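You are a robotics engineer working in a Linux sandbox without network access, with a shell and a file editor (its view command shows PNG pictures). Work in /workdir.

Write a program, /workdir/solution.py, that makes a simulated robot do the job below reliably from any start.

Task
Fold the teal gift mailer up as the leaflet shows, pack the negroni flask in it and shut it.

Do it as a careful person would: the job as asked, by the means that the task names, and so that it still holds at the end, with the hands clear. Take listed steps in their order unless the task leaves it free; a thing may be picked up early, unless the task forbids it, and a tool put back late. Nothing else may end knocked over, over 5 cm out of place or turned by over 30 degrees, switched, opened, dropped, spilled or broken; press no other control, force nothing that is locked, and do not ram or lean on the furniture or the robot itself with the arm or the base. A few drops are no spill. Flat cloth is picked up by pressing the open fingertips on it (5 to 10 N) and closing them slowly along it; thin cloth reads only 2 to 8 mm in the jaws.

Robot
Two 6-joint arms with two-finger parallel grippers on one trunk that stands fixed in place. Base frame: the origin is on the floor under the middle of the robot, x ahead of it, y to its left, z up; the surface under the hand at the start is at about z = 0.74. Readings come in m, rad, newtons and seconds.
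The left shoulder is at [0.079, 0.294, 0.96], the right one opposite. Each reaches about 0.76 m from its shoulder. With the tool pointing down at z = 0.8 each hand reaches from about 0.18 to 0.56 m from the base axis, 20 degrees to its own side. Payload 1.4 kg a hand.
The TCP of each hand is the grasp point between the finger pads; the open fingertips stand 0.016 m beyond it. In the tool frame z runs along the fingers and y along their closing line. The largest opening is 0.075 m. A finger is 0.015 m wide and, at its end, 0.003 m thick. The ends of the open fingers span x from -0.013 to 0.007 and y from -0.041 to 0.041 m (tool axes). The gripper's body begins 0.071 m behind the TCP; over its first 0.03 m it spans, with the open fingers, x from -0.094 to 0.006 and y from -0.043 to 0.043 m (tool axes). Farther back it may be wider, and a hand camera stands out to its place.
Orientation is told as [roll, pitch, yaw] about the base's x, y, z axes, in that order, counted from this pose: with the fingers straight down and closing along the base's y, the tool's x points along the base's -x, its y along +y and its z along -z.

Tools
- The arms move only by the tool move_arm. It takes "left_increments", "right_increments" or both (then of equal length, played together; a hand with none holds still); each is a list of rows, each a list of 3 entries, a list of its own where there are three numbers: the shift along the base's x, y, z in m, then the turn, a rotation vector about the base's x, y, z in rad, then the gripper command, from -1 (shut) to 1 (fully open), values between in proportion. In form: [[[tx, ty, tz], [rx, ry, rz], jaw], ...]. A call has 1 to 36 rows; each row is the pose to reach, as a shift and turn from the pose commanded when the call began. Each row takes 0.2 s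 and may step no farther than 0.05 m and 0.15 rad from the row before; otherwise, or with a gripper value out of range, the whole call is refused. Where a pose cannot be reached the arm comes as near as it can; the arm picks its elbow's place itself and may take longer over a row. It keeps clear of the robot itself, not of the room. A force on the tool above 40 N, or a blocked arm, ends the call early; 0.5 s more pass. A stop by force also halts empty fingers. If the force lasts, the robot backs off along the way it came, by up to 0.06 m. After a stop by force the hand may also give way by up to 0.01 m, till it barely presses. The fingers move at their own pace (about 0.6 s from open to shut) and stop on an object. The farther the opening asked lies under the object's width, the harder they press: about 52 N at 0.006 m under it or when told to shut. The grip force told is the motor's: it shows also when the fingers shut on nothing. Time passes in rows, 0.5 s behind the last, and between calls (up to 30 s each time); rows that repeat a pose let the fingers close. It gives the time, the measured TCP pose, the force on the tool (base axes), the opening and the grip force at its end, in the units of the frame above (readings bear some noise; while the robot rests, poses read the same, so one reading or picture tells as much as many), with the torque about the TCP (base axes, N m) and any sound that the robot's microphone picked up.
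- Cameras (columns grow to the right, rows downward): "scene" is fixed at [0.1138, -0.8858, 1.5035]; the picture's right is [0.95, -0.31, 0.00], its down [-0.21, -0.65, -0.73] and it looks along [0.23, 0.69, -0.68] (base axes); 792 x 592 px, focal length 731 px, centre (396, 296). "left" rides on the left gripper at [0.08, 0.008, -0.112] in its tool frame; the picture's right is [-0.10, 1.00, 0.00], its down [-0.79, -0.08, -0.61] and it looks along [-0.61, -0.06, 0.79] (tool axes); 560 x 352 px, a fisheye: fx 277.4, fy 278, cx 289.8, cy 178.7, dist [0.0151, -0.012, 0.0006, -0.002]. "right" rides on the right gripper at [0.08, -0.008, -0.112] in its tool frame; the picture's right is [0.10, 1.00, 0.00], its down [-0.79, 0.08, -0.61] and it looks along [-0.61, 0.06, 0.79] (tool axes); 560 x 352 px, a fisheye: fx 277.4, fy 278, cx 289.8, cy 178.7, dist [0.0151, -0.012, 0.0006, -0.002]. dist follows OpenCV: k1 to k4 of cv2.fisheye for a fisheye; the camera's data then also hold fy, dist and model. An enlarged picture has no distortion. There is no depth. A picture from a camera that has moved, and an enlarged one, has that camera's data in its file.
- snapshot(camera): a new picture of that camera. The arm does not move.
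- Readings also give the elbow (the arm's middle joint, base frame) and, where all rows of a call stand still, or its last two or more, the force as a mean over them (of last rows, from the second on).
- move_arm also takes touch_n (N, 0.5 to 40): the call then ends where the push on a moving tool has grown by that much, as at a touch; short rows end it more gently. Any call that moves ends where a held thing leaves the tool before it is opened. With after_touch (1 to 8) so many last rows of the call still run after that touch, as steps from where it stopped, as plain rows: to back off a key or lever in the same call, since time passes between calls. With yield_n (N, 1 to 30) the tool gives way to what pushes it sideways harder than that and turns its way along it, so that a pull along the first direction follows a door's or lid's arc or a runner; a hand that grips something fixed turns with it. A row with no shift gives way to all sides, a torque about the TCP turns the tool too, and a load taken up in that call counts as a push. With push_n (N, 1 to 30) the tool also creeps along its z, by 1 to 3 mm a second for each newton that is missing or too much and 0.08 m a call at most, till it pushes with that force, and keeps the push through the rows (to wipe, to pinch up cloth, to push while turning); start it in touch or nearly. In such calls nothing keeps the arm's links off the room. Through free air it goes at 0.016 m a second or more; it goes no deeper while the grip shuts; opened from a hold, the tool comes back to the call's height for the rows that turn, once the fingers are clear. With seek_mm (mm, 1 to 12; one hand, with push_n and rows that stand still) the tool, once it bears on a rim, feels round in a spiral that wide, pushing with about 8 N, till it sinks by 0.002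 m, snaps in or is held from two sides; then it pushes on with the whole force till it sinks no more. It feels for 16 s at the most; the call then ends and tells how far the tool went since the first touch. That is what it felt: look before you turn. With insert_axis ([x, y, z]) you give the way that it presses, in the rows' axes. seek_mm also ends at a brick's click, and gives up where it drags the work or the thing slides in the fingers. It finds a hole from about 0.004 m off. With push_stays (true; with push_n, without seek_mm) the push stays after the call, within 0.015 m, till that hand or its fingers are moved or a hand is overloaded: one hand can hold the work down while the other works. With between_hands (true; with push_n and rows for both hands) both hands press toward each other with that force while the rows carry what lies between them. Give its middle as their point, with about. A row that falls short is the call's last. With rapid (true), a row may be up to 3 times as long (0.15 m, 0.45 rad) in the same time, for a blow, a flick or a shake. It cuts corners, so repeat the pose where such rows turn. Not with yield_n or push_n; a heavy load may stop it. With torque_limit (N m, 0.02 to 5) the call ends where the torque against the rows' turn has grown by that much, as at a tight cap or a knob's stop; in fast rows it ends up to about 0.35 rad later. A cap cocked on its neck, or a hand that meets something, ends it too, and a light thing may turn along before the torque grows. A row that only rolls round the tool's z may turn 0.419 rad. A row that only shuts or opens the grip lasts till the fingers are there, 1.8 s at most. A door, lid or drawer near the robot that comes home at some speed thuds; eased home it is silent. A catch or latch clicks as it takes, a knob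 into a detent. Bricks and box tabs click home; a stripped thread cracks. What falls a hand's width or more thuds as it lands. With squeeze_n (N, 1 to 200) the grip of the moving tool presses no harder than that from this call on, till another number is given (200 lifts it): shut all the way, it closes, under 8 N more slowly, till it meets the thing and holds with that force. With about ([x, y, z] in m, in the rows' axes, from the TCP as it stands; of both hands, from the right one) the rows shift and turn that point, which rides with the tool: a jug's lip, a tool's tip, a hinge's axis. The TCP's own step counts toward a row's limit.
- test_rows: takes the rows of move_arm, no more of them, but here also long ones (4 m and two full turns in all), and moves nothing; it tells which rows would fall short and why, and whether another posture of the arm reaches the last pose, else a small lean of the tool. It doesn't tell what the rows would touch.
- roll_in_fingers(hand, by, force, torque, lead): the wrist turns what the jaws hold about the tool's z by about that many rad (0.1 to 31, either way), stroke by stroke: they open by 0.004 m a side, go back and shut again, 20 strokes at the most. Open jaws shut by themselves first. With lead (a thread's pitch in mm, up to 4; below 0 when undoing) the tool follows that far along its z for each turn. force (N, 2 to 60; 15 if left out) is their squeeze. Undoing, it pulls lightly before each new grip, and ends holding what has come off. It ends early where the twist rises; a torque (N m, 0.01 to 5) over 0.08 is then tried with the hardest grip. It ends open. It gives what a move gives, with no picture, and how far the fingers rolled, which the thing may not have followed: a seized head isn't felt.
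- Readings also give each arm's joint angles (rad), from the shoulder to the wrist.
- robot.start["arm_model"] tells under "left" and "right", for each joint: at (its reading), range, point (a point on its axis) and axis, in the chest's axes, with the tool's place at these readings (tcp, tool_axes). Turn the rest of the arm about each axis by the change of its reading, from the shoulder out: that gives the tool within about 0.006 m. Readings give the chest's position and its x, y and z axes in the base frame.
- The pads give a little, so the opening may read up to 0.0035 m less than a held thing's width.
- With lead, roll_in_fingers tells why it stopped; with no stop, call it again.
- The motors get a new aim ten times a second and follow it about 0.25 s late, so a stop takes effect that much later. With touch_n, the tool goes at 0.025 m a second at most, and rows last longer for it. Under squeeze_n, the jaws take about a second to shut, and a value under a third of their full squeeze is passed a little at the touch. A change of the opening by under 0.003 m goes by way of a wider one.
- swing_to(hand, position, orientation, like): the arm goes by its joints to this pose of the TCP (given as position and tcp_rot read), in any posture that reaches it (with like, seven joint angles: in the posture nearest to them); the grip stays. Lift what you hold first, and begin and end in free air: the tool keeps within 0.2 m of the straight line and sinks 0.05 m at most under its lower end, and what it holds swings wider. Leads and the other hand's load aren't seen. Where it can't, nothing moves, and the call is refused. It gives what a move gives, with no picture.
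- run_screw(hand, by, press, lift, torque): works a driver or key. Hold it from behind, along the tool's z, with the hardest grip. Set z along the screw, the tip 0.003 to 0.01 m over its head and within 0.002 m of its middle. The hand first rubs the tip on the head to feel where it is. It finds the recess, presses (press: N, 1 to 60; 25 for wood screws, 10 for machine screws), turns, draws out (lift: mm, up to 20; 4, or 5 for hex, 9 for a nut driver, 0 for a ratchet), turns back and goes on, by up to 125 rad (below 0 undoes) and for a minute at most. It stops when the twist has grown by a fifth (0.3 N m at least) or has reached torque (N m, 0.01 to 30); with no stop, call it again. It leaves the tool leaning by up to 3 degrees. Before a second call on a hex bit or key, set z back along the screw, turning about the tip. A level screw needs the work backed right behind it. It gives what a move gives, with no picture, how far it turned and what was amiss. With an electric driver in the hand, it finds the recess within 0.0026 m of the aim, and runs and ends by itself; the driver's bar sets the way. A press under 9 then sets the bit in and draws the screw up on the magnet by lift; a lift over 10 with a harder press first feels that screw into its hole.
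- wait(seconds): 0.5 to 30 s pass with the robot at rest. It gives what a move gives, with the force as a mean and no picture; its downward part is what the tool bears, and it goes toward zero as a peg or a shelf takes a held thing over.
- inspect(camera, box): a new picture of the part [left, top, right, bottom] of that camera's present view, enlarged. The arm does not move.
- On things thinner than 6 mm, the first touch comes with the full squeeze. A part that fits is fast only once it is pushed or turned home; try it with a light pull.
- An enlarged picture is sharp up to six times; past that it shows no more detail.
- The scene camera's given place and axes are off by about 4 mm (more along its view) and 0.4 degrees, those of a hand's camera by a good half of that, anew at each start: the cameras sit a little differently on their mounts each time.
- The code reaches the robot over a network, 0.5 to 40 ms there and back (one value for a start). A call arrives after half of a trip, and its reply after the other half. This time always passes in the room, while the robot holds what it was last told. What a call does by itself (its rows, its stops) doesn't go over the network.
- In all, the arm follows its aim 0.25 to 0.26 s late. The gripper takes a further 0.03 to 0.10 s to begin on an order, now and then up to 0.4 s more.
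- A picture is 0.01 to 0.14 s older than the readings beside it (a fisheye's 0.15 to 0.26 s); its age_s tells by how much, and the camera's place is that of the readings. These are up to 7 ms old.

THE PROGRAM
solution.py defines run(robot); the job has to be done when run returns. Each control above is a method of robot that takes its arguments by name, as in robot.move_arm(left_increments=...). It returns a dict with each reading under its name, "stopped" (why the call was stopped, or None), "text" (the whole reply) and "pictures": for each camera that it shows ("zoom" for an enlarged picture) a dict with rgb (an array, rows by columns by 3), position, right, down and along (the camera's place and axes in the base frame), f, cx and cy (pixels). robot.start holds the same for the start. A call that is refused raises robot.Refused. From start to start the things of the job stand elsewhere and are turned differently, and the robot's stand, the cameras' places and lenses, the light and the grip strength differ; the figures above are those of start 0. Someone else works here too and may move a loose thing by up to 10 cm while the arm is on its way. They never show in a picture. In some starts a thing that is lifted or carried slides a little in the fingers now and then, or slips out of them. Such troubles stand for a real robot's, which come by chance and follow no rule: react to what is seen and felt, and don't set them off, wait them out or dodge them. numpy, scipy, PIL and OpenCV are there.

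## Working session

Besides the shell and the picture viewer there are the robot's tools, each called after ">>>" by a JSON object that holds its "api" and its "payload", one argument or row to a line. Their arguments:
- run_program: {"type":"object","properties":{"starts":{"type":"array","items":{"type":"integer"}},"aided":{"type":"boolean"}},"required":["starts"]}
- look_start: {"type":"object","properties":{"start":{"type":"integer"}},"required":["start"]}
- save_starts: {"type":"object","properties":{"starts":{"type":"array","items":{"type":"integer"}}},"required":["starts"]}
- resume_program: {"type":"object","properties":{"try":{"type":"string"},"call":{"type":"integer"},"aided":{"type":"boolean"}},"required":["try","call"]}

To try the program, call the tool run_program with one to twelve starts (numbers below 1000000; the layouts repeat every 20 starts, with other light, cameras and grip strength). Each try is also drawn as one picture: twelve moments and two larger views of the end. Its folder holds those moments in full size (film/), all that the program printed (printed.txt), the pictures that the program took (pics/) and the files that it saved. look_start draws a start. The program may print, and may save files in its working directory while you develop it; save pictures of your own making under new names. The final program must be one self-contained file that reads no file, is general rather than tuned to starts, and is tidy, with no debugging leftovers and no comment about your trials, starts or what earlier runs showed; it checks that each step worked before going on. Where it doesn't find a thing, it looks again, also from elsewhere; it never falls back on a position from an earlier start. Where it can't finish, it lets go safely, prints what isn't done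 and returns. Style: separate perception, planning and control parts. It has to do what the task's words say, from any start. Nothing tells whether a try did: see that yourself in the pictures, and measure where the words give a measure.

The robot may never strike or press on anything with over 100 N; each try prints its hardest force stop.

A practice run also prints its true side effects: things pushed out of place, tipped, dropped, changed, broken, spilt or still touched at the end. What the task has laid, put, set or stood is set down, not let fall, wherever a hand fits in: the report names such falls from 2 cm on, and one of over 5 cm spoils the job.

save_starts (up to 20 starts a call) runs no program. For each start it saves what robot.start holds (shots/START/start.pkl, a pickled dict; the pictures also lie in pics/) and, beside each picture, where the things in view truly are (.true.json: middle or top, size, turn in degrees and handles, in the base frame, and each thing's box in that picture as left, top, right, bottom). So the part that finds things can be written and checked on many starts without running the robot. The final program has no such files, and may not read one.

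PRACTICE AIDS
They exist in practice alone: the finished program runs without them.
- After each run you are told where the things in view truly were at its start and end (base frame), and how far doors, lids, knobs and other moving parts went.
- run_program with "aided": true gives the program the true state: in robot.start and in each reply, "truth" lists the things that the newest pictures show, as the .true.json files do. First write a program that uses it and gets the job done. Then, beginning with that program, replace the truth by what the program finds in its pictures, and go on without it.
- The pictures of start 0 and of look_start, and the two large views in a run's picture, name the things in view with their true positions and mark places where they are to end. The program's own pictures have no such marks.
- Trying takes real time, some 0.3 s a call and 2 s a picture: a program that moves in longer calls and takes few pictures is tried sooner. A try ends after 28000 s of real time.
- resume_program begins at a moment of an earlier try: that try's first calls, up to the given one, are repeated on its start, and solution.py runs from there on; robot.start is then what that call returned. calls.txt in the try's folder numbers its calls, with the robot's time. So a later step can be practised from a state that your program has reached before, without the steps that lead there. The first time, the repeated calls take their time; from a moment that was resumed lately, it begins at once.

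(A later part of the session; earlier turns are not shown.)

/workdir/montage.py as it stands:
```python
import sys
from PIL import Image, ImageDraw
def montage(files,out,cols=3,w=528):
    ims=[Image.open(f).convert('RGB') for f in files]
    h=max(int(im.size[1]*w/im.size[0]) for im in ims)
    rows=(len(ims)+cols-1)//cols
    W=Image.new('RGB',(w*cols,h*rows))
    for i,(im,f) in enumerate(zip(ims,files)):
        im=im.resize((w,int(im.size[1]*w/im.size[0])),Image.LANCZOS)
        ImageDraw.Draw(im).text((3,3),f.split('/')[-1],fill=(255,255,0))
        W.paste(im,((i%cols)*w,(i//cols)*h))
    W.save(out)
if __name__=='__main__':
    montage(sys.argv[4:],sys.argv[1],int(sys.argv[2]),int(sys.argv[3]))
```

```bash
cd /workdir && sed -n '/step 6/,/^34[5-9] /p' runs/075_start10/dev.txt | grep -vE 'swing|checkp' | sed 's/ o0.0//; s/ |  *(/ (/' | cut -c1-170
```

```text
#### step 6 raise the back wall t=277 real=601
159 travel  l[75,136,48] e[-1,0,-0] F[1,-1,0] o30.0 r[20,26,3] e[-4,6,-1] F[-5,-2,19] (380,46,-5.0) 
160 pry  l[76,131,3] e[0,1,3] F[-1,2,7] o30.0 (380,46,-5.0) 
161 pry  l[76,121,3] e[0,-1,2] F[5,10,4] o30.5 (380,46,-5.0) 
162 pry  l[76,116,26] e[0,4,-6] F[3,9,2] o30.8 | Lbear=27 (380,45,-5.0) 
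164 raise_wall  l[74,129,40] e[-2,-2,0] F[5,-1,-1] o30.0 | Lbear=10 (380,45,-5.0) 
165 raise_wall  l[76,136,15] e[0,-1,0] F[-0,-0,1] o30.0 (380,45,-5.0) 
166 raise_wall  l[82,99,20] e[3,2,-3] F[-6,0,1] o24.1 | Lbear=42 (381,46,-5.0) 
167 raise_wall  l[82,103,17] e[3,0,0] F[-4,1,3] o2.0 | Lbear=48 (381,45,-5.0) 
168 lift  r[26,17,80] e[2,-3,1] F[-0,-0,-2] (379,45,-5.0) 
170 raise_wall  l[33,116,45] e[-8,-6,2] F[0,-1,6] o2.2 | Lbear=-2.9 Lwing=-12 back=137 (380,44,-7.0) tilt20
172 raise_wall  l[36,161,55] e[-0,-0,-0] F[0,-0,-2] o26.0 | Lbear=6.4 Lwing=1.1 back=77 (392,28,5.0) 
173 travel  l[11,205,110] e[1,-0,-0] F[0,-0,-2] o26.0 (392,28,5.0) 
## 176 fit (396,32,5.3) front=83 back=77 Lfear=-3.5 Lbear=9.4 Rfear=-8.2 a=0.94 1s
##   true (4,4,0.3) Lbear=6.4
#### step 7 fold the left ears in t=324 real=685
178 carry  l[-57,28,24] e[-1,0,0] F[2,-3,4] o2.2 (391,27,5.0) 
179 carry  l[-71,27,83] e[0,-1,-0] F[0,0,-2] o30.2 | front=81 (363,47,1.0) 
## 182 fit (367,52,1.3) front=79 back=76 Lfear=-3.4 Lbear=8.2 Rfear=-8.8 a=0.95 1s
##   true (4,5,0.3) 
183 fold_ears  r[0,48,4] e[-5,4,0] F[-3,-5,14] (363,47,1.0) 
184 travel  l[84,125,21] e[-1,2,-0] F[-4,0,1] (363,47,1.0) 
185 push  l[62,122,24] e[-1,1,-0] F[3,1,-3] | Lbear=12 (363,47,1.0) 
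186 push  l[39,119,27] e[-5,0,-1] F[2,2,-3] | Lbear=42 (363,47,1.0) 
187 push  l[33,109,30] e[1,1,0] F[2,1,-3] | Lbear=59 (363,47,1.0) 
188 push  l[28,91,33] e[2,-2,2] F[2,1,-3] | Lbear=100 (364,47,1.0) 
189 push  l[30,80,33] e[2,-0,3] F[1,1,-2] | Lbear=120 back=74 (364,47,1.0) 
190 push  l[32,73,30] e[0,1,0] F[-2,2,2] | Lbear=131 (364,47,1.0) 
191 push  l[33,70,29] e[0,-1,-1] F[-2,2,2] | Lbear=137 (364,47,1.0) 
193 travel  l[-5,133,89] e[7,-2,1] F[1,0,-2] | back=70 Lbear=79 (364,47,1.0) 
194 travel  l[-95,124,22] e[-10,5,-3] F[-1,-0,1] (364,47,1.0) 
195 push  l[-54,119,27] e[6,-2,3] F[-2,0,1] | Lfear=13 front=88 (364,47,1.0) 
196 push  l[-45,118,26] e[-3,-1,-0] F[-3,1,2] | Lfear=27 front=93 (364,48,1.0) 
197 push  l[-37,115,24] e[-8,6,-2] F[-5,6,7] | Lfear=32 front=95 (368,48,-1.0) 
198 push  l[-38,113,24] e[-15,20,-3] F[-8,19,20] (369,46,-1.0) 
199 push  l[-35,100,22] e[-10,20,-5] F[-6,17,10] (376,38,-1.0) 
200 push  l[-38,95,20] e[-9,23,-6] F[-1,21,10] (377,36,-1.0) 
201 push  l[-40,92,20] e[-10,22,-7] F[-0,19,8] (377,36,0.0) 
203 travel  l[-8,132,89] e[4,-3,1] F[0,0,-2] | front=86 Lfear=5.8 (384,41,-5.0) 
204 lift  r[8,41,89] e[3,-3,0] F[0,0,-2] (384,42,-5.0) 
## 207 fit (387,46,-5.3) front=84 back=70 lid=-3.7 Lbear=77 Rfear=-7.9 a=0.92 1s
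##   true (3,4,-0.3) Lfear=5.8 lid=-0.4
209 carry  l[-57,28,23] e[-1,-0,-1] F[-0,0,-1] o2.2 (382,42,-5.0) 
210 carry  l[-70,28,83] e[2,-0,-1] F[0,-0,-2] o30.5 | front=82 (360,46,-1.0) 
## 213 fit (364,51,-1.3) front=81 back=69 Lfear=4.7 Lbear=81 Rfear=-8.3 a=0.95 1s
##   true (4,5,-0.3) 
214 fold_ears  r[1,48,5] e[-4,4,1] F[-4,-6,13] (360,46,-1.0) 
215 travel  l[-94,124,22] e[-9,5,-3] F[0,0,2] (360,46,-1.0) 
216 push  l[-53,120,29] e[7,-2,4] F[-3,-1,1] | Lfear=15 front=87 (360,46,-1.0) 
217 push  l[-46,119,26] e[-4,0,0] F[-4,-0,1] | Lfear=25 front=91 (361,47,-1.0) 
218 push  l[-37,114,24] e[-8,6,-2] F[-6,8,11] | Lfear=39 front=94 (363,47,-3.0) 
219 push  l[-31,109,24] e[-8,16,-3] F[-6,15,15] (369,41,-4.0) 
220 push  l[-30,101,23] e[-5,21,-3] F[-3,21,14] (372,35,-3.0) 
221 push  l[-30,93,23] e[-2,21,-4] F[0,20,18] | Lfear=48 (373,30,-2.0) 
222 push  l[-31,92,23] e[-1,22,-3] F[3,24,19] (374,30,-2.0) 
224 travel  l[-9,132,88] e[3,-3,0] F[0,1,-2] | front=77 Lfear=75 (374,30,-2.0) 
225 lift  r[8,42,90] e[3,-2,1] F[0,-0,-2] (373,34,-2.0) 
## 228 fit (377,37,-2.5) front=76 back=68 Lbear=80 Rfear=-8.4 a=0.85 1s
##   true (4,3,-0.5) Lfear=75
#### step 8 fold the right ears in t=419 real=876
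230 carry  l[-59,27,23] e[1,-1,-0] F[-0,0,2] o2.2 (374,35,-2.0) 
231 carry  l[-70,28,82] e[2,-0,-1] F[1,0,-2] o30.2 | front=79 back=68 (375,100,-16.0) 
## 234 fit (379,105,-16.3) front=78 back=68 Lfear=73 Lbear=80 Rfear=-8.3 a=0.95 1s
##   true (4,5,-0.3) 
235 fold_ears  l[-0,45,5] e[-5,1,1] F[-2,2,12] (375,100,-16.0) 
236 travel  r[87,123,23] e[3,-0,1] F[-1,-0,2] (375,100,-16.0) 
237 push  r[61,123,21] e[-1,1,-3] F[3,-1,-3] | Rbear=12 back=74 (375,100,-16.0) 
238 push  r[41,121,23] e[-4,2,-4] F[2,-1,-3] | Rbear=39 back=80 (375,100,-16.0) 
239 push  r[33,108,30] e[1,-0,1] F[1,-0,-3] | Rbear=62 (375,100,-16.0) 
240 push  r[29,89,34] e[2,-4,3] F[-2,-3,2] | Rbear=106 back=78 (375,100,-16.0) 
241 push  r[30,81,31] e[2,1,0] F[-2,-3,1] | Rbear=122 (375,100,-16.0) 
242 push  r[31,74,28] e[-1,2,-1] F[-2,-3,2] | Rbear=132 (375,100,-16.0) 
243 push  r[32,72,29] e[-1,1,-1] F[-2,-2,2] | Rbear=134 (375,100,-16.0) 
245 travel  r[-7,128,89] e[5,-7,1] F[0,-1,-3] | back=76 Rbear=78 (375,100,-16.0) 
246 travel  r[-87,126,22] e[-2,7,-3] F[1,-0,2] (375,100,-16.0) 
247 push  r[-57,116,28] e[2,-6,3] F[-3,-2,2] | Rfear=2.9 front=88 (375,100,-16.0) 
248 push  r[-47,117,26] e[-5,-2,-0] F[-3,-1,1] | Rfear=14 front=93 (376,99,-15.0) 
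249 push  r[-30,112,24] e[-1,3,-2] F[-4,-3,3] | Rfear=57 (380,98,-14.0) 
250 push  r[-29,106,24] e[-5,13,-3] F[-8,-10,13] | Rfear=73 (382,100,-13.0) 
251 push  r[-27,96,23] e[-2,16,-4] F[-8,-15,14] | Rfear=87 back=73 (386,104,-13.0) 
252 push  r[-27,80,24] e[2,7,-2] F[-4,-6,-0] | Rfear=139 (387,107,-14.0) 
253 push  r[-22,54,36] e[8,-16,10] F[-2,-3,1] | Rfear=142 front=78 (387,107,-14.0) 
255 travel  r[-9,131,89] e[3,-4,1] F[1,-0,-3] | Rfear=82 (387,107,-14.0) 
256 lift  l[8,45,87] e[3,1,-2] F[0,-0,-2] (387,106,-14.0) 
## 259 fit (391,112,-14.4) front=75 back=72 Lfear=71 Lbear=80 Ltop=3.2 Rbear=81 a=0.86 1s
##   true (4,6,-0.4) Lfear=75 Rbear=78 Rfear=82
#### step 9 roll the left wall over t=475 real=1001
261 carry  l[-59,27,22] e[0,-1,-1] F[-2,2,1] o2.2 (387,106,-14.0) 
262 carry  l[-54,25,84] e[0,-3,-1] F[1,-0,-1] o30.2 | front=86 (374,44,-1.0) 
## 265 fit (377,49,-0.8) front=84 back=72 Lfear=71 Lbear=80 Rfear=78 Rbear=81 a=0.88 1s
##   true (3,5,0.2) Lfear=75 Rbear=78 Rfear=82
266 travel  l[-24,200,90] e[1,-0,-0] F[-4,0,1] o30.2 r[-20,45,4] e[-5,5,-0] F[-6,-6,20] (374,44,-1.0) 
267 raise_side>travel  l[-1,204,45] e[1,-1,0] F[-3,0,1] o30.2 (374,44,-1.0) 
268 raise_side>pry  l[-5,199,3] e[-2,1,3] F[-2,2,16] o30.0 (374,44,-1.0) 
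269 raise_side>pry  l[-3,190,3] e[-1,-2,2] F[2,9,10] o30.8 (374,44,-1.0) 
270 raise_side>pry  l[-4,177,41] e[-2,1,-3] F[4,5,1] o30.5 | Linner=16 Ltop=25 (374,44,-1.0) 
271 raise_side  l[-6,154,58] e[-3,5,-3] F[4,1,0] o30.2 | Ltop=50 Louter=5.5 (374,44,-1.0) 
273 raise_side  l[-2,197,56] e[1,-2,-1] F[-3,-0,2] o30.2 | Linner=2.8 Ltop=24 Louter=-0.0 (374,44,-1.0) 
## 275 fit (377,48,-1.0) front=84 back=72 Lfear=71 Lbear=78 Ltop=15 Linner=14 Rfear=82 Rbear=78 a=0.97 0s
##   true (3,4,0.0) Lfear=75 Linner=2.8 Ltop=24
276 raise_side>travel  l[-18,234,47] e[-0,4,-3] F[-2,-2,1] (374,44,-1.0) 
277 raise_side  l[-19,223,7] e[-1,2,-1] F[-1,0,2] (374,44,-1.0) 
278 raise_side>push  l[-20,192,7] e[-2,-1,1] F[2,1,-2] (374,44,-1.0) 
279 raise_side>push  l[-16,188,28] e[2,0,-1] F[3,2,-2] | Linner=4.8 Ltop=30 Louter=6.0 (374,44,-1.0) 
280 raise_side>push  l[-18,171,60] e[-0,2,-0] F[2,2,-1] | Linner=8.5 Ltop=41 Louter=17 (374,44,-1.0) 
281 raise_side>push  l[-18,133,88] e[-0,-0,1] F[0,2,-1] | Linner=11 front=83 Ltop=49 Louter=40 (374,44,-1.0) 
282 raise_side>push  l[-20,95,94] e[-2,-2,0] F[-0,2,-1] | front=80 Lfear=83 Louter=65 (374,44,-1.0) 
283 raise_side>push  l[-20,68,91] e[-2,-2,0] F[-4,1,1] | Ltop=46 Lfear=88 Louter=83 Lbear=87 (374,44,-1.0) 
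285 raise_side  l[-18,159,74] e[-0,1,-2] F[-1,-1,2] | Linner=3.7 Ltop=26 Louter=44 Lfear=76 Lbear=79 (374,45,-1.0) 
286 lift  r[-13,38,88] e[1,-1,-1] F[-1,1,-2] (375,45,-1.0) 
287 roll_side  r[32,92,40] e[-1,1,-2] F[0,1,1] o2.0 | Rbear=89 (378,44,-1.0) 
288 roll_side  r[30,92,38] e[-1,1,-3] F[1,2,8] o2.0 | back=76 (378,44,-1.0) 
289 push  l[-18,129,90] e[-0,-1,-0] F[-1,0,-2] | Lfear=80 Louter=58 (378,44,-1.0) 
290 push  l[-18,106,91] e[-1,-2,0] F[-0,1,-0] o17.9 | Ltop=33 Lfear=85 Louter=74 Lbear=84 (378,44,-1.0) 
291 push  l[-17,87,87] e[0,-1,1] F[-4,3,1] o35.8 | Linner=7.5 Ltop=36 Lfear=89 Louter=89 Lbear=90 (377,44,-1.0) 
292 roll_side  r[20,92,29] e[-2,1,-4] F[2,3,1] o2.0 | back=91 (378,44,-1.0) 
293 push  l[-19,79,70] e[-1,-1,2] F[-3,3,1] o53.8 | Linner=15 Ltop=59 Lfear=94 (376,43,0.0) 
294 push  l[-19,78,54] e[-1,-0,1] F[-3,2,3] o58.0 | Ltop=68 Linner=35 Lfear=96 (376,42,0.0) 
295 push  l[-17,80,37] e[1,1,1] F[-2,0,5] o50.1 | Lfear=90 Ltop=70 Linner=60 (376,42,0.0) 
296 push  l[-16,79,27] e[2,-3,1] F[-0,-0,4] o38.1 | Linner=72 (377,43,-1.0) 
297 lock_side>push  l[-16,80,20] e[2,1,-0] F[0,-0,3] o32.5 | Linner=90 Ltop=64 (377,42,-1.0) 
298 lock_side>push  l[-18,76,11] e[-0,-1,1] F[0,-0,2] o38.6 | Linner=85 (377,42,-1.0) 
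299 lock_side  l[-19,88,10] e[-1,-1,0] F[3,-2,-2] o8.4 | Linner=117 (376,41,-1.0) 
300 lock_side  l[-18,89,10] e[-0,-1,0] F[-1,1,-1] o9.0 (376,42,-1.0) 
301 lock_side  l[-19,90,8] e[-1,0,0] F[-1,0,14] o9.0 (376,42,-1.0) 
302 lock_side  l[-19,90,5] e[-1,1,-1] F[-2,0,17] o9.2 | front=82 (376,42,-1.0) 
303 lock_side  l[-19,90,3] e[-1,1,-1] F[-2,-0,20] o9.2 (376,42,-1.0) 
304 lock_side  l[-18,90,4] e[-0,1,-0] F[-0,0,14] o9.2 (376,42,-1.0) 
305 lock_side  l[-34,88,90] e[1,-2,-0] F[0,0,-2] o60.2 | Linner=68 Lfear=80 Ltop=36 Louter=51 Lbear=87 (377,45,-2.0) 
306 roll_side  r[5,87,93] e[2,-4,1] F[1,-1,-2] o40.0 | Rbear=78 Lbear=79 (377,45,-2.0) 
## 309 fit (381,49,-1.8) front=80 back=76 Lfear=87 Lbear=88 Louter=50 Ltop=15 Linner=89 Rfear=79 Rbear=78 a=0.81 3s
##   true (4,4,0.2) Lfear=80 Linner=68 Ltop=36 Lbear=79 back=91 Rfear=82
311 carry  l[-59,27,22] e[-1,-1,-2] F[0,-1,4] o2.2 | Louter=49 (376,45,-2.0) 
312 carry  l[-53,28,84] e[1,0,-1] F[0,0,-2] o30.2 | front=85 Lfear=82 back=75 (372,44,-1.0) 
## 315 fit (376,49,-0.7) front=83 back=76 lid=-3.9 Lfear=80 Lbear=77 Louter=46 Ltop=36 Linner=69 Rfear=78 Rbear=78 a=0.89 1s
##   true (4,5,0.3) Rfear=82 lid=-0.2
316 travel  l[-25,202,89] e[-0,2,-1] F[-4,-1,0] o30.0 r[-19,44,4] e[-4,4,0] F[-2,-3,18] (372,44,-1.0) 
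317 travel  l[-19,162,73] e[-1,3,-2] F[2,1,-2] (372,45,-1.0) 
318 lift  r[-13,38,89] e[2,-2,0] F[0,0,-2] (372,45,-1.0) 
319 roll_side  r[30,91,41] e[-2,0,-1] F[-4,-2,1] o2.0 | Rbear=89 (374,46,-1.0) 
320 roll_side  r[28,91,39] e[-3,-0,-1] F[-0,0,6] o2.0 (374,46,-1.0) 
321 push  l[-17,128,93] e[1,-2,3] F[2,1,-2] (374,46,-1.0) 
322 push  l[-17,107,91] e[0,-1,0] F[1,-0,-2] o18.5 (374,46,-1.0) 
323 push  l[-18,86,85] e[-1,-3,-0] F[-2,1,1] o35.6 (374,46,-1.0) 
324 roll_side  r[19,91,31] e[-3,0,-2] F[1,1,4] o2.0 | Lbear=87 back=91 (374,46,-1.0) 
325 push  l[-17,77,70] e[1,-3,1] F[-3,3,1] o54.0 | Linner=72 (374,46,-1.0) 
326 push  l[-16,80,56] e[2,1,2] F[-0,-0,5] o58.0 | Lfear=80 Linner=80 Louter=40 Ltop=43 (374,46,-1.0) 
327 push  l[-20,88,36] e[-2,9,0] F[0,1,4] o50.4 | Lfear=92 Linner=92 Louter=21 Lbear=92 Ltop=56 front=88 (373,45,0.0) 
328 push  l[-19,80,25] e[-1,-2,-1] F[1,0,3] o38.4 | Lfear=96 Linner=110 Louter=24 Lbear=96 Ltop=58 (373,44,0.0) 
329 lock_side>push  l[-16,76,21] e[2,-3,1] F[0,0,2] o32.5 | Linner=115 Louter=26 front=86 (373,44,0.0) 
330 lock_side>push  l[-17,76,11] e[1,-1,1] F[-4,3,6] o38.4 | Lfear=85 Linner=120 Louter=24 Lbear=87 Ltop=64 (373,44,0.0) 
331 lock_side  l[-18,86,10] e[0,-3,0] F[2,-3,1] o2.0 | Lfear=93 Rbear=92 Louter=14 Ltop=54 (372,42,1.0) 
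332 lock_side  l[-18,87,11] e[0,-3,1] F[-1,-0,0] o2.8 (372,42,1.0) 
333 lock_side  l[-18,88,7] e[-0,-2,-1] F[-1,-2,8] o2.8 | Linner=122 Louter=11 (372,42,1.0) 
334 lock_side  l[-18,88,4] e[-0,-2,-2] F[-2,0,15] o2.8 | Linner=124 Lbear=85 front=91 (372,42,1.0) 
335 lock_side  l[-19,88,3] e[-1,-2,-1] F[-2,-0,18] o2.8 (372,42,1.0) 
336 lock_side  l[-18,88,4] e[0,-2,-0] F[-2,-2,8] o2.8 (372,42,1.0) 
  !! 337 move_arm ['stopped in row 2 (left hand): the force on the tool passed its limit at 40 N (the readings are from after the stop); the commanded pose is now the mea
## FAIL 337 roll_side>lock_side an arm was stopped on its way
337 lock_side  l[-16,88,5] e[0,0,0] F[-0,-2,2] o4.8 | Louter=5.3 Linner=112 Lbear=79 Ltop=46 (372,44,0.0) 
338 retreat  l[-37,88,99] e[-2,-0,-1] F[1,-1,-2] o59.9 | Rbear=87 Lfear=75 Linner=73 front=85 (376,51,-3.0) 
339 retreat  r[-5,83,104] e[7,-6,4] F[1,0,-3] o14.0 | Rbear=78 Louter=14 Ltop=36 (375,53,-4.0) 
## 342 fit (379,58,-4.5) front=84 back=74 Lfear=81 Lbear=81 Louter=10 Ltop=45 Linner=66 Rfear=78 Rbear=76 a=0.88 2s
##   true (4,5,-0.5) Lfear=75 Linner=73 Ltop=36 Louter=14 back=91 Rfear=82
344 carry  l[-56,27,22] e[0,-1,-1] F[2,-3,5] o2.2 (375,53,-4.0) 
345 carry  l[-55,26,83] e[-1,-2,-2] F[0,-1,-1] o30.2 (372,45,-1.0) 
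```

```bash
cd /workdir && sed -n '/step 7/,/step 9/p' runs/075_start0/dev.txt | grep -E 'fear|fit' | grep -vE 'swing|checkp' | sed 's/ o0.0//; s/ |  *(/ (/' | cut -c1-150;  sed -n '/^275 /,/step 10/p;/^322 /,$p' runs/075_start0/dev.txt | grep -vE 'swing|checkp' | sed 's/ o0.0//; s/ |  *(/ (/' | sed -E 's/^(## [0-9]+ fit \S+ ).*(Lwing|a=)/\1 \2/' | cut -c1-190
```

```text
## 188 fit (367,52,0.6) front=80 back=75 lid=-3.9 Lfear=-3.5 Lbear=13 Rfear=-5.2 a=0.94 1s
201 push  l[-54,120,26] e[6,-2,1] F[-3,-0,1] | Lfear=13 front=88 (372,51,1.0) 
202 push  l[-45,119,25] e[-3,-0,-1] F[-3,1,2] | Lfear=27 front=92 (372,52,1.0) 
203 push  l[-33,113,24] e[-4,5,-2] F[-4,5,3] | Lfear=49 (375,52,-1.0) 
204 push  l[-30,107,24] e[-7,15,-2] F[-5,12,9] | Lfear=55 (379,48,-1.0) 
205 push  l[-20,76,29] e[5,-4,2] F[-2,1,0] | Lfear=131 front=90 (379,47,-1.0) 
206 push  l[-22,64,30] e[7,-8,4] F[3,0,-2] | Lfear=142 front=86 (379,47,-1.0) 
209 travel  l[-10,134,88] e[2,-1,-0] F[0,-0,-1] | front=75 Lfear=82 (380,47,-1.0) 
## 213 fit (375,48,-1.3) front=73 back=70 Lbear=80 Rfear=-4.3 a=0.94 1s
##   true (-5,0,-0.3) Lfear=82
## 219 fit (380,104,-15.4) front=79 back=68 Lfear=80 Lbear=76 Ltop=4.6 Linner=4.3 Rfear=-4.8 a=0.93 1s
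232 push  r[-57,121,30] e[3,-1,5] F[-2,-2,2] | Rfear=3.5 front=90 (384,101,-15.0) 
233 push  r[-47,120,28] e[-5,1,2] F[-4,-2,2] | Rfear=16 front=93 (385,100,-15.0) 
234 push  r[-31,114,26] e[-2,5,0] F[-4,-3,1] | Rfear=49 (387,100,-14.0) 
235 push  r[-25,101,26] e[-1,8,-1] F[-5,-6,6] | Rfear=82 (388,100,-13.0) 
236 push  r[-26,86,26] e[-2,6,-1] F[-2,-3,3] | Rfear=122 (389,101,-13.0) 
237 push  r[-29,77,27] e[0,5,1] F[-3,-4,3] | Rfear=138 front=89 (389,101,-13.0) 
240 travel  r[-9,130,94] e[3,-5,6] F[-0,-1,-2] | front=81 Rfear=80 (389,101,-13.0) 
## 244 fit (385,103,-13.4) front=80 back=73 Lfear=80 Lbear=75 Ltop=4.1 Linner=4.0 Rfear=-3.5 Rbear=80 a=0.91 1s
##   true (-4,2,-0.4) Linner=0.2 Ltop=0.4 Rfear=80 Rbear=75
275 push  l[-17,106,91] e[-0,-1,1] F[-0,0,-1] o17.9 | Ltop=26 Lfear=86 Louter=74 Lbear=84 (385,48,-1.0) 
276 push  l[-17,85,87] e[0,-3,1] F[-2,1,1] o35.8 | Linner=14 Ltop=30 Lfear=89 Louter=89 Lbear=89 (385,47,0.0) 
277 roll_side  r[18,95,32] e[-4,4,-2] F[0,3,4] o2.0 | back=89 (384,47,-1.0) 
278 push  l[-17,76,70] e[0,-3,2] F[-3,2,3] o53.8 | Linner=21 Ltop=52 (383,46,-1.0) 
279 push  l[-17,76,55] e[1,-3,2] F[-2,2,2] o58.0 | Ltop=68 Linner=30 front=82 (383,46,-1.0) 
280 push  l[-16,80,37] e[2,1,1] F[0,-1,5] o50.1 | Ltop=75 Linner=53 (383,46,-1.0) 
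281 push  l[-16,79,25] e[2,-3,-0] F[-1,-0,4] o38.1 | Linner=63 Ltop=79 (385,47,-2.0) 
282 lock_side>push  l[-17,80,19] e[1,1,-1] F[-3,-0,3] o32.2 | Linner=68 Ltop=83 (385,47,-2.0) 
283 lock_side>push  l[-18,79,9] e[0,2,-1] F[1,-1,1] o38.1 | Linner=66 Ltop=87 (385,47,-2.0) 
284 lock_side  l[-19,88,10] e[-1,-2,-0] F[4,-3,-0] o8.4 | Linner=111 Ltop=69 (385,45,-2.0) 
285 lock_side  l[-18,89,9] e[-0,-1,-1] F[-4,1,1] o9.0 (385,45,-2.0) 
286 lock_side  l[-19,89,7] e[-1,-1,-1] F[-2,-0,17] o9.2 | Linner=106 Ltop=74 (385,45,-2.0) 
  !! 287 move_arm ['heard: click, click']
287 lock_side  l[-19,89,3] e[-1,-1,-3] F[-3,1,17] o9.5 | Linner=100 Ltop=80 (385,45,-2.0) 
288 lock_side  l[-19,90,2] e[-1,-0,-2] F[-3,-1,23] o9.2 (385,45,-2.0) 
289 lock_side  l[-19,89,3] e[-1,-1,-1] F[-0,-2,11] o9.2 (385,45,-2.0) 
290 lock_side  l[-33,88,89] e[2,-2,-1] F[-1,0,-2] o60.2 (385,43,-2.0) 
291 roll_side  r[5,89,93] e[2,-2,0] F[1,-2,-3] o39.5 | Rbear=75 (385,43,-2.0) 
292 seat_side  l[-19,85,85] e[-1,-3,-0] F[1,-0,-1] (385,43,-2.0) 
## 295 fit (381,43,-1.6)  a=0.89 2s
##   true (-4,-0,0.4) Linner=100 Ltop=79
#### step 10 roll the right wall over t=516 real=1078
322 push  r[-19,129,94] e[-1,-1,4] F[-2,-3,2] | Router=62 Rbear=85 (376,104,-5.0) 
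323 push  r[-17,110,91] e[0,3,1] F[-3,-3,0] o17.9 | Rtop=23 Rfear=88 Router=78 Rbear=88 (376,104,-5.0) 
324 push  r[-15,85,87] e[2,-3,2] F[-2,-4,1] o35.8 | Rinner=8.1 Rtop=37 Router=90 Rbear=90 (376,104,-5.0) 
325 push  r[-16,78,68] e[1,-2,-0] F[-2,-3,3] o53.8 | Rtop=68 Rinner=12 (376,104,-5.0) 
326 push  r[-17,77,53] e[1,-1,-1] F[-1,-3,2] o58.0 | Rtop=92 (376,104,-5.0) 
327 push  r[-16,81,36] e[2,2,0] F[-1,-0,4] o49.8 | Rtop=96 Rinner=34 Router=88 (376,104,-5.0) 
328 push  r[-17,79,26] e[1,-3,0] F[0,1,3] o38.1 | Rinner=46 (376,104,-5.0) 
329 lock_side>push  r[-18,80,20] e[0,1,-0] F[-2,-1,4] o32.2 | Rinner=55 (376,104,-5.0) 
330 lock_side>push  r[-18,79,10] e[-0,2,-0] F[-0,0,2] o38.1 (376,104,-5.0) 
331 lock_side  r[-14,90,10] e[4,1,0] F[2,4,-0] o8.4 | Router=90 Rinner=112 Rtop=68 (377,104,-5.0) 
332 lock_side  r[-16,90,10] e[2,-0,-0] F[3,2,-1] o9.0 (377,104,-5.0) 
333 lock_side  r[-17,90,8] e[1,1,-0] F[1,2,12] o9.0 | Rinner=110 Rtop=70 (377,104,-5.0) 
  !! 334 move_arm ['heard: click, click']
334 lock_side  r[-17,91,5] e[0,1,-1] F[-1,-1,16] o9.2 | Rinner=99 Rtop=81 (378,104,-5.0) 
335 lock_side  r[-18,92,4] e[0,2,-0] F[-1,-0,20] o9.2 (378,104,-5.0) 
336 lock_side  r[-17,91,5] e[1,1,1] F[-0,1,15] o9.2 (378,104,-5.0) 
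337 lock_side  r[-32,92,88] e[3,3,-2] F[0,0,-2] o59.9 (378,104,-5.0) 
338 lift  l[-12,40,90] e[5,-0,1] F[1,-0,-3] (378,104,-5.0) 
339 seat_side  r[-16,91,84] e[2,3,-1] F[1,2,-2] (378,104,-5.0) 
## 342 fit (374,105,-5.2)  a=0.79 2s
##   true (-4,1,-0.2) Louter=90 Rtop=81 Rinner=98
#### step 11 pack the flask t=592 real=1257
344 carry  l[-53,26,25] e[2,-2,1] F[-3,1,2] o2.2 (380,104,-5.0) 
345 carry  l[-55,25,83] e[-1,-3,-2] F[0,0,-2] o30.2 (390,70,0.0) 
## 348 fit (385,72,0.5)  a=0.93 1s
##   true (-5,2,0.5) 
## flask 1 (397,441,180.0)
352 take_flask  l[15,368,41] e[-0,-0,-0] F[-4,-1,1] o74.8 (390,70,0.0) 
353 take_flask  l[16,369,16] e[2,1,0] F[0,1,2] o74.8 (390,70,0.0) 
354 take_flask  l[18,371,7] e[3,2,1] F[-4,-2,3] o56.6 (390,70,0.0) 
355 lay_flask_in  l[-25,214,19] e[-0,-1,-1] F[2,-2,-4] o56.6 (390,70,0.0) 
## flask 1 (359,286,106.1)
357 lay_flask_in  l[-5,-18,29] e[-2,-3,1] F[0,-0,0] o56.6 (390,70,0.0) 
358 lay_flask_in  l[-3,-18,15] e[-2,-3,4] F[-3,1,12] o56.6 (390,70,0.0) 
359 lay_flask_in  l[-10,-17,80] e[-0,-2,-2] F[1,-1,-1] o65.8 (387,71,0.0) 
360 lay_flask_in>travel  l[-16,26,101] e[-0,-4,1] F[2,-3,-1] o74.8 (387,71,0.0) 
## flask 1 (379,54,90.5)
362 travel  l[-71,109,127] e[-1,-1,2] F[2,-0,0] o74.8 (387,71,0.0) 
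## 365 fit (382,72,-0.3)  a=0.92 0s
##   true (-5,1,-0.3) 
## flask 1 (382,52,89.7)
#### step 12 fold the lid's right wing t=633 real=1326
366 travel  r[63,132,155] e[5,2,-2] F[-3,-0,-0] o59.9 l[-42,115,36] e[-0,3,-4] F[-2,-1,2] (387,71,0.0) 
367 fold_wing  r[58,114,124] e[1,0,1] F[0,-2,2] o2.2 l[-40,98,27] e[2,1,-1] F[0,0,2] | lid=3.0 (387,71,0.0) 
368 fold_wing  r[75,68,127] e[14,-5,2] F[-1,-1,3] o2.2 l[-60,48,27] e[2,-1,-1] F[0,1,-1] | Rwing=151 flap=-2.3 (402,42,19.0) 
370 fold_wing  r[32,90,127] e[6,8,3] F[2,2,3] o2.2 l[-44,96,26] e[-2,-0,-2] F[-3,-1,2] | Rwing=100 (381,54,7.0) 
371 fold_wing  r[31,83,173] e[4,1,-2] F[0,0,-2] o30.0 l[-53,135,80] e[2,-0,0] F[-0,-0,-3] | Rwing=87 lid=0.3 (381,55,7.0) 
372 travel  r[-48,131,174] e[7,1,-1] F[2,3,-0] o30.0 (381,55,7.0) 
## 375 fit (377,56,7.4)  a=0.89 1s
##   true (-4,1,0.4) 
#### step 13 fold the lid's left wing t=657 real=1377
377 carry  l[-55,25,24] e[-1,-3,0] F[-4,3,2] o2.2 | front=91 (381,55,7.0) 
378 carry  l[-54,24,84] e[0,-4,-1] F[1,-2,-3] o30.2 (387,66,1.0) 
## 381 fit (383,68,1.4)  a=0.91 1s
##   true (-4,2,0.4) 
382 travel  l[57,130,156] e[-1,0,-1] F[-4,-2,0] o59.9 r[-48,115,44] e[-6,3,4] F[-1,1,2] (387,66,1.0) 
383 fold_wing  l[59,116,124] e[1,2,-0] F[-4,-0,-0] o2.2 r[-45,98,34] e[-3,1,6] F[-1,-0,1] | lid=3.0 (387,66,1.0) 
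384 fold_wing  l[58,43,126] e[3,-5,2] F[-2,2,1] o2.2 r[-58,90,32] e[-6,4,4] F[2,0,-3] | Lwing=148 lid=5.1 (399,63,-8.0) 
386 fold_wing  l[24,86,125] e[-2,4,1] F[2,-1,0] o2.0 r[-45,100,33] e[-3,3,5] F[-2,-1,1] | Lwing=90 (390,69,3.0) 
387 fold_wing  l[27,79,176] e[0,-3,2] F[0,0,-2] o30.0 r[-56,132,85] e[-1,-3,5] F[-0,-1,-2] | Lwing=85 lid=0.7 (389,66,2.0) 
388 travel  l[-53,131,175] e[2,1,0] F[-1,0,-2] o30.0 (389,66,2.0) 
## 391 fit (384,68,2.5)  a=0.90 1s
##   true (-5,2,0.5) 
#### step 14 fold the tuck flap t=694 real=1457
392 travel  l[77,33,231] e[2,-2,1] F[-4,1,-2] o59.9 r[-72,254,150] e[-2,-1,0] F[3,-0,1] o75.0 (389,66,2.0) 
393 fold_flap  l[73,15,193] e[2,0,-2] F[-3,2,11] o2.2 | flap=3.8 lid=-2.4 (390,66,3.0) 
394 fold_flap  l[32,17,170] e[-4,2,-6] F[-1,-1,8] o2.2 | flap=71 lid=-0.0 (389,67,2.0) 
395 fold_flap  l[30,15,164] e[-2,-0,1] F[-3,3,6] o12.6 | flap=69 lid=2.3 (389,67,2.0) 
396 fold_flap  l[34,15,156] e[-0,0,5] F[-1,2,7] o16.2 | flap=83 lid=-0.6 (389,67,2.0) 
397 fold_flap  l[39,15,139] e[-1,0,1] F[-2,1,7] o20.4 | flap=117 (389,67,2.0) 
399 fold_flap  l[-2,31,195] e[0,-4,7] F[2,-1,-1] o33.9 | flap=68 (389,67,2.0) 
400 travel  l[-53,108,201] e[2,-2,1] F[-2,1,-2] o33.9 (389,67,2.0) 
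## 403 fit (385,68,2.3)  a=0.92 1s
##   true (-4,1,0.3) lid=-0.5 flap=68
#### step 15 shut the lid t=719 real=1516
404 travel  l[33,-30,150] e[-3,-0,1] F[-0,1,0] o74.8 r[-8,93,68] e[-3,2,2] F[0,-1,2] (389,67,2.0) 
405 shut_lid  r[-10,96,52] e[-5,6,-6] F[4,-2,19] (389,67,2.0) 
406 push  l[14,-31,150] e[4,-1,-2] F[3,-1,-2] o71.7 | lid=8.5 (389,67,2.0) 
407 push  l[-4,-31,149] e[7,-1,-0] F[6,-0,2] o71.7 | lid=13 back=91 (389,67,2.0) 
408 push  l[-29,-31,139] e[1,-1,-0] F[1,1,-1] o72.0 | lid=33 (389,67,2.0) 
409 push  l[-38,-31,126] e[1,-1,1] F[1,0,3] o71.7 | lid=44 Lwing=87 (389,67,2.0) 
410 shut_lid  l[-29,-32,116] e[-2,-2,2] F[4,-1,1] o50.1 | lid=46 (389,67,2.0) 
411 push  l[-28,-31,114] e[-1,-1,2] F[3,-0,2] o48.7 | flap=77 (389,67,2.0) 
412 push  l[-30,-29,108] e[-6,1,-1] F[-0,-0,2] o41.7 | flap=86 lid=50 (389,67,2.0) 
413 push  l[-25,-29,105] e[-4,1,-1] F[-0,-0,2] o36.1 | flap=106 (389,67,2.0) 
414 push  l[-23,-29,103] e[-3,1,-1] F[-0,0,3] o33.9 | flap=114 (389,67,2.0) 
415 push  l[-24,-29,101] e[-2,1,-0] F[-0,1,2] o33.9 (389,67,2.0) 
416 push  l[-26,-30,97] e[-1,0,-0] F[-1,0,1] o33.6 | lid=53 (389,67,2.0) 
417 push  l[-29,-30,90] e[-2,0,-1] F[-3,3,5] o33.9 | lid=58 (389,67,2.0) 
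418 push  l[-32,-30,83] e[-1,-0,-1] F[-4,2,5] o33.9 | flap=117 lid=62 (389,67,2.0) 
419 push  l[-32,-31,76] e[2,-1,1] F[-2,2,4] o36.4 | lid=65 (389,67,2.0) 
420 shut_lid  l[-45,-36,77] e[19,-6,11] F[-3,6,12] o73.9 | flap=63 back=89 (389,67,2.0) 
421 push  l[-43,-35,69] e[23,-5,12] F[-8,10,21] o75.0 | flap=60 lid=72 back=83 (389,67,2.0) 
  !! 422 move_arm ['stopped in row 3 (left hand): the force on the tool passed its limit at 44 N (the readings are from after the stop); the commanded pose is now the measured one']
## FAIL 422 shut_lid>push an arm was stopped on its way
422 push  l[-34,-37,74] e[0,0,0] F[-10,8,13] o72.8 | flap=67 (392,65,1.0) 
423 retreat  l[-52,-5,104] e[-5,-2,-5] F[3,-1,-2] o75.0 | lid=42 (353,86,2.0) 
424 retreat  r[-4,107,120] e[4,-16,20] F[0,0,-2] o12.0 (353,86,2.0) 
## 427 fit (297,176,79.1)  a=0.31 2s
##   true (-13,-22,-3.9) Router=90 front=91 Rwing=87 lid=28 flap=68
## FAIL 427 shut_lid>travel the right hand cannot reach its work
428 retreat  l[15,33,166] e[1,10,-9] F[1,-2,-1] o75.0 (308,199,84.0) 
429 retreat  r[-249,36,218] e[18,3,17] F[2,2,0] o75.0 (308,199,84.0) 
#### STOPPED 15 shut the lid the left hand cannot reach its work
```

```bash
cd /workdir && ls shots/18/pics | head -20; python3 montage.py pics/m.png 3 560 shots/16/pics/*scene.png shots/18/pics/*scene.png shots/19/pics/*scene.png shots/16/pics/*left.png shots/18/pics/*left.png shots/19/pics/*left.png; python3 - <<'E'
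import json,glob,numpy as np
for k in range(20):
    T={}
    for f in glob.glob(f'shots/{k}/pics/*.true.json'):
        j=json.load(open(f));T.update({t['name']:t for t in (j if isinstance(j,list) else j['things'])})
    m=T['teal gift mailer'];f=T['negroni flask']
    print(k,m['centre'][:2],m['yaw']+90,f['centre'][:2],f['yaw']+90,[ (n,t['centre']) for n,t in T.items() if 'mailer' not in n and 'flask' not in n])
E
sed -n '/def leaflet/,/^LEAF/p' tool.py
```

```text
000_left.json
000_left.png
000_left.true.json
000_right.json
000_right.png
000_right.true.json
000_scene.json
000_scene.png
000_scene.true.json
0 [0.29, -0.026] -4.0 [0.45, 0.341] 187.0 []
1 [0.278, -0.068] -30.0 [0.375, 0.255] 16.0 []
2 [0.309, -0.126] -16.0 [0.425, 0.216] -24.0 []
3 [0.431, -0.011] 37.0 [0.429, 0.241] 54.0 []
4 [0.343, -0.178] 25.0 [0.522, 0.067] 174.0 []
5 [0.244, 0.042] -11.0 [0.391, 0.204] 243.0 []
6 [0.323, -0.154] -2.0 [0.421, 0.186] -50.0 []
7 [0.293, 0.015] 47.0 [0.306, 0.305] 41.0 []
8 [0.255, -0.125] -32.0 [0.279, 0.32] 136.0 []
9 [0.291, -0.1] -27.0 [0.364, 0.161] 200.0 []
10 [0.29, -0.128] -16.0 [0.362, 0.191] -41.0 []
11 [0.318, -0.037] 3.0 [0.543, 0.172] 258.0 [('door lever', [0.039, 0.622, 1.021])]
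12 [0.323, -0.146] 8.0 [0.437, 0.091] 151.0 []
13 [0.315, -0.103] 11.0 [0.448, 0.085] 18.0 []
14 [0.266, -0.096] -14.0 [0.283, 0.202] 99.0 []
15 [0.304, -0.124] 10.0 [0.29, 0.257] 131.0 []
16 [0.397, -0.118] 8.0 [0.596, 0.141] 165.0 []
17 [0.351, -0.052] 32.0 [0.486, 0.235] 81.0 []
18 [0.426, -0.072] -41.0 [0.61, 0.149] 68.0 []
19 [0.297, -0.099] -33.0 [0.605, 0.027] 135.0 [('door lever', [0.502, 0.589, 1.021])]
def leaflet(k):
    a,b=pickle.load(open('/workdir/lay.pkl','rb'))[k][:2];t=(b-a)/np.linalg.norm(b-a);n=np.array([-t[1],t[0],0])
    a=b-t*max(.42,np.linalg.norm(b-a))
    return Solid([p+o for p in(a,b) for o in(0*n,.2*n,.1*n+[0,0,.28])],0.02),np.eye(4)
LEAF={('leaf',k):leaflet(k) for k in (0,5,6,14,17)}
```

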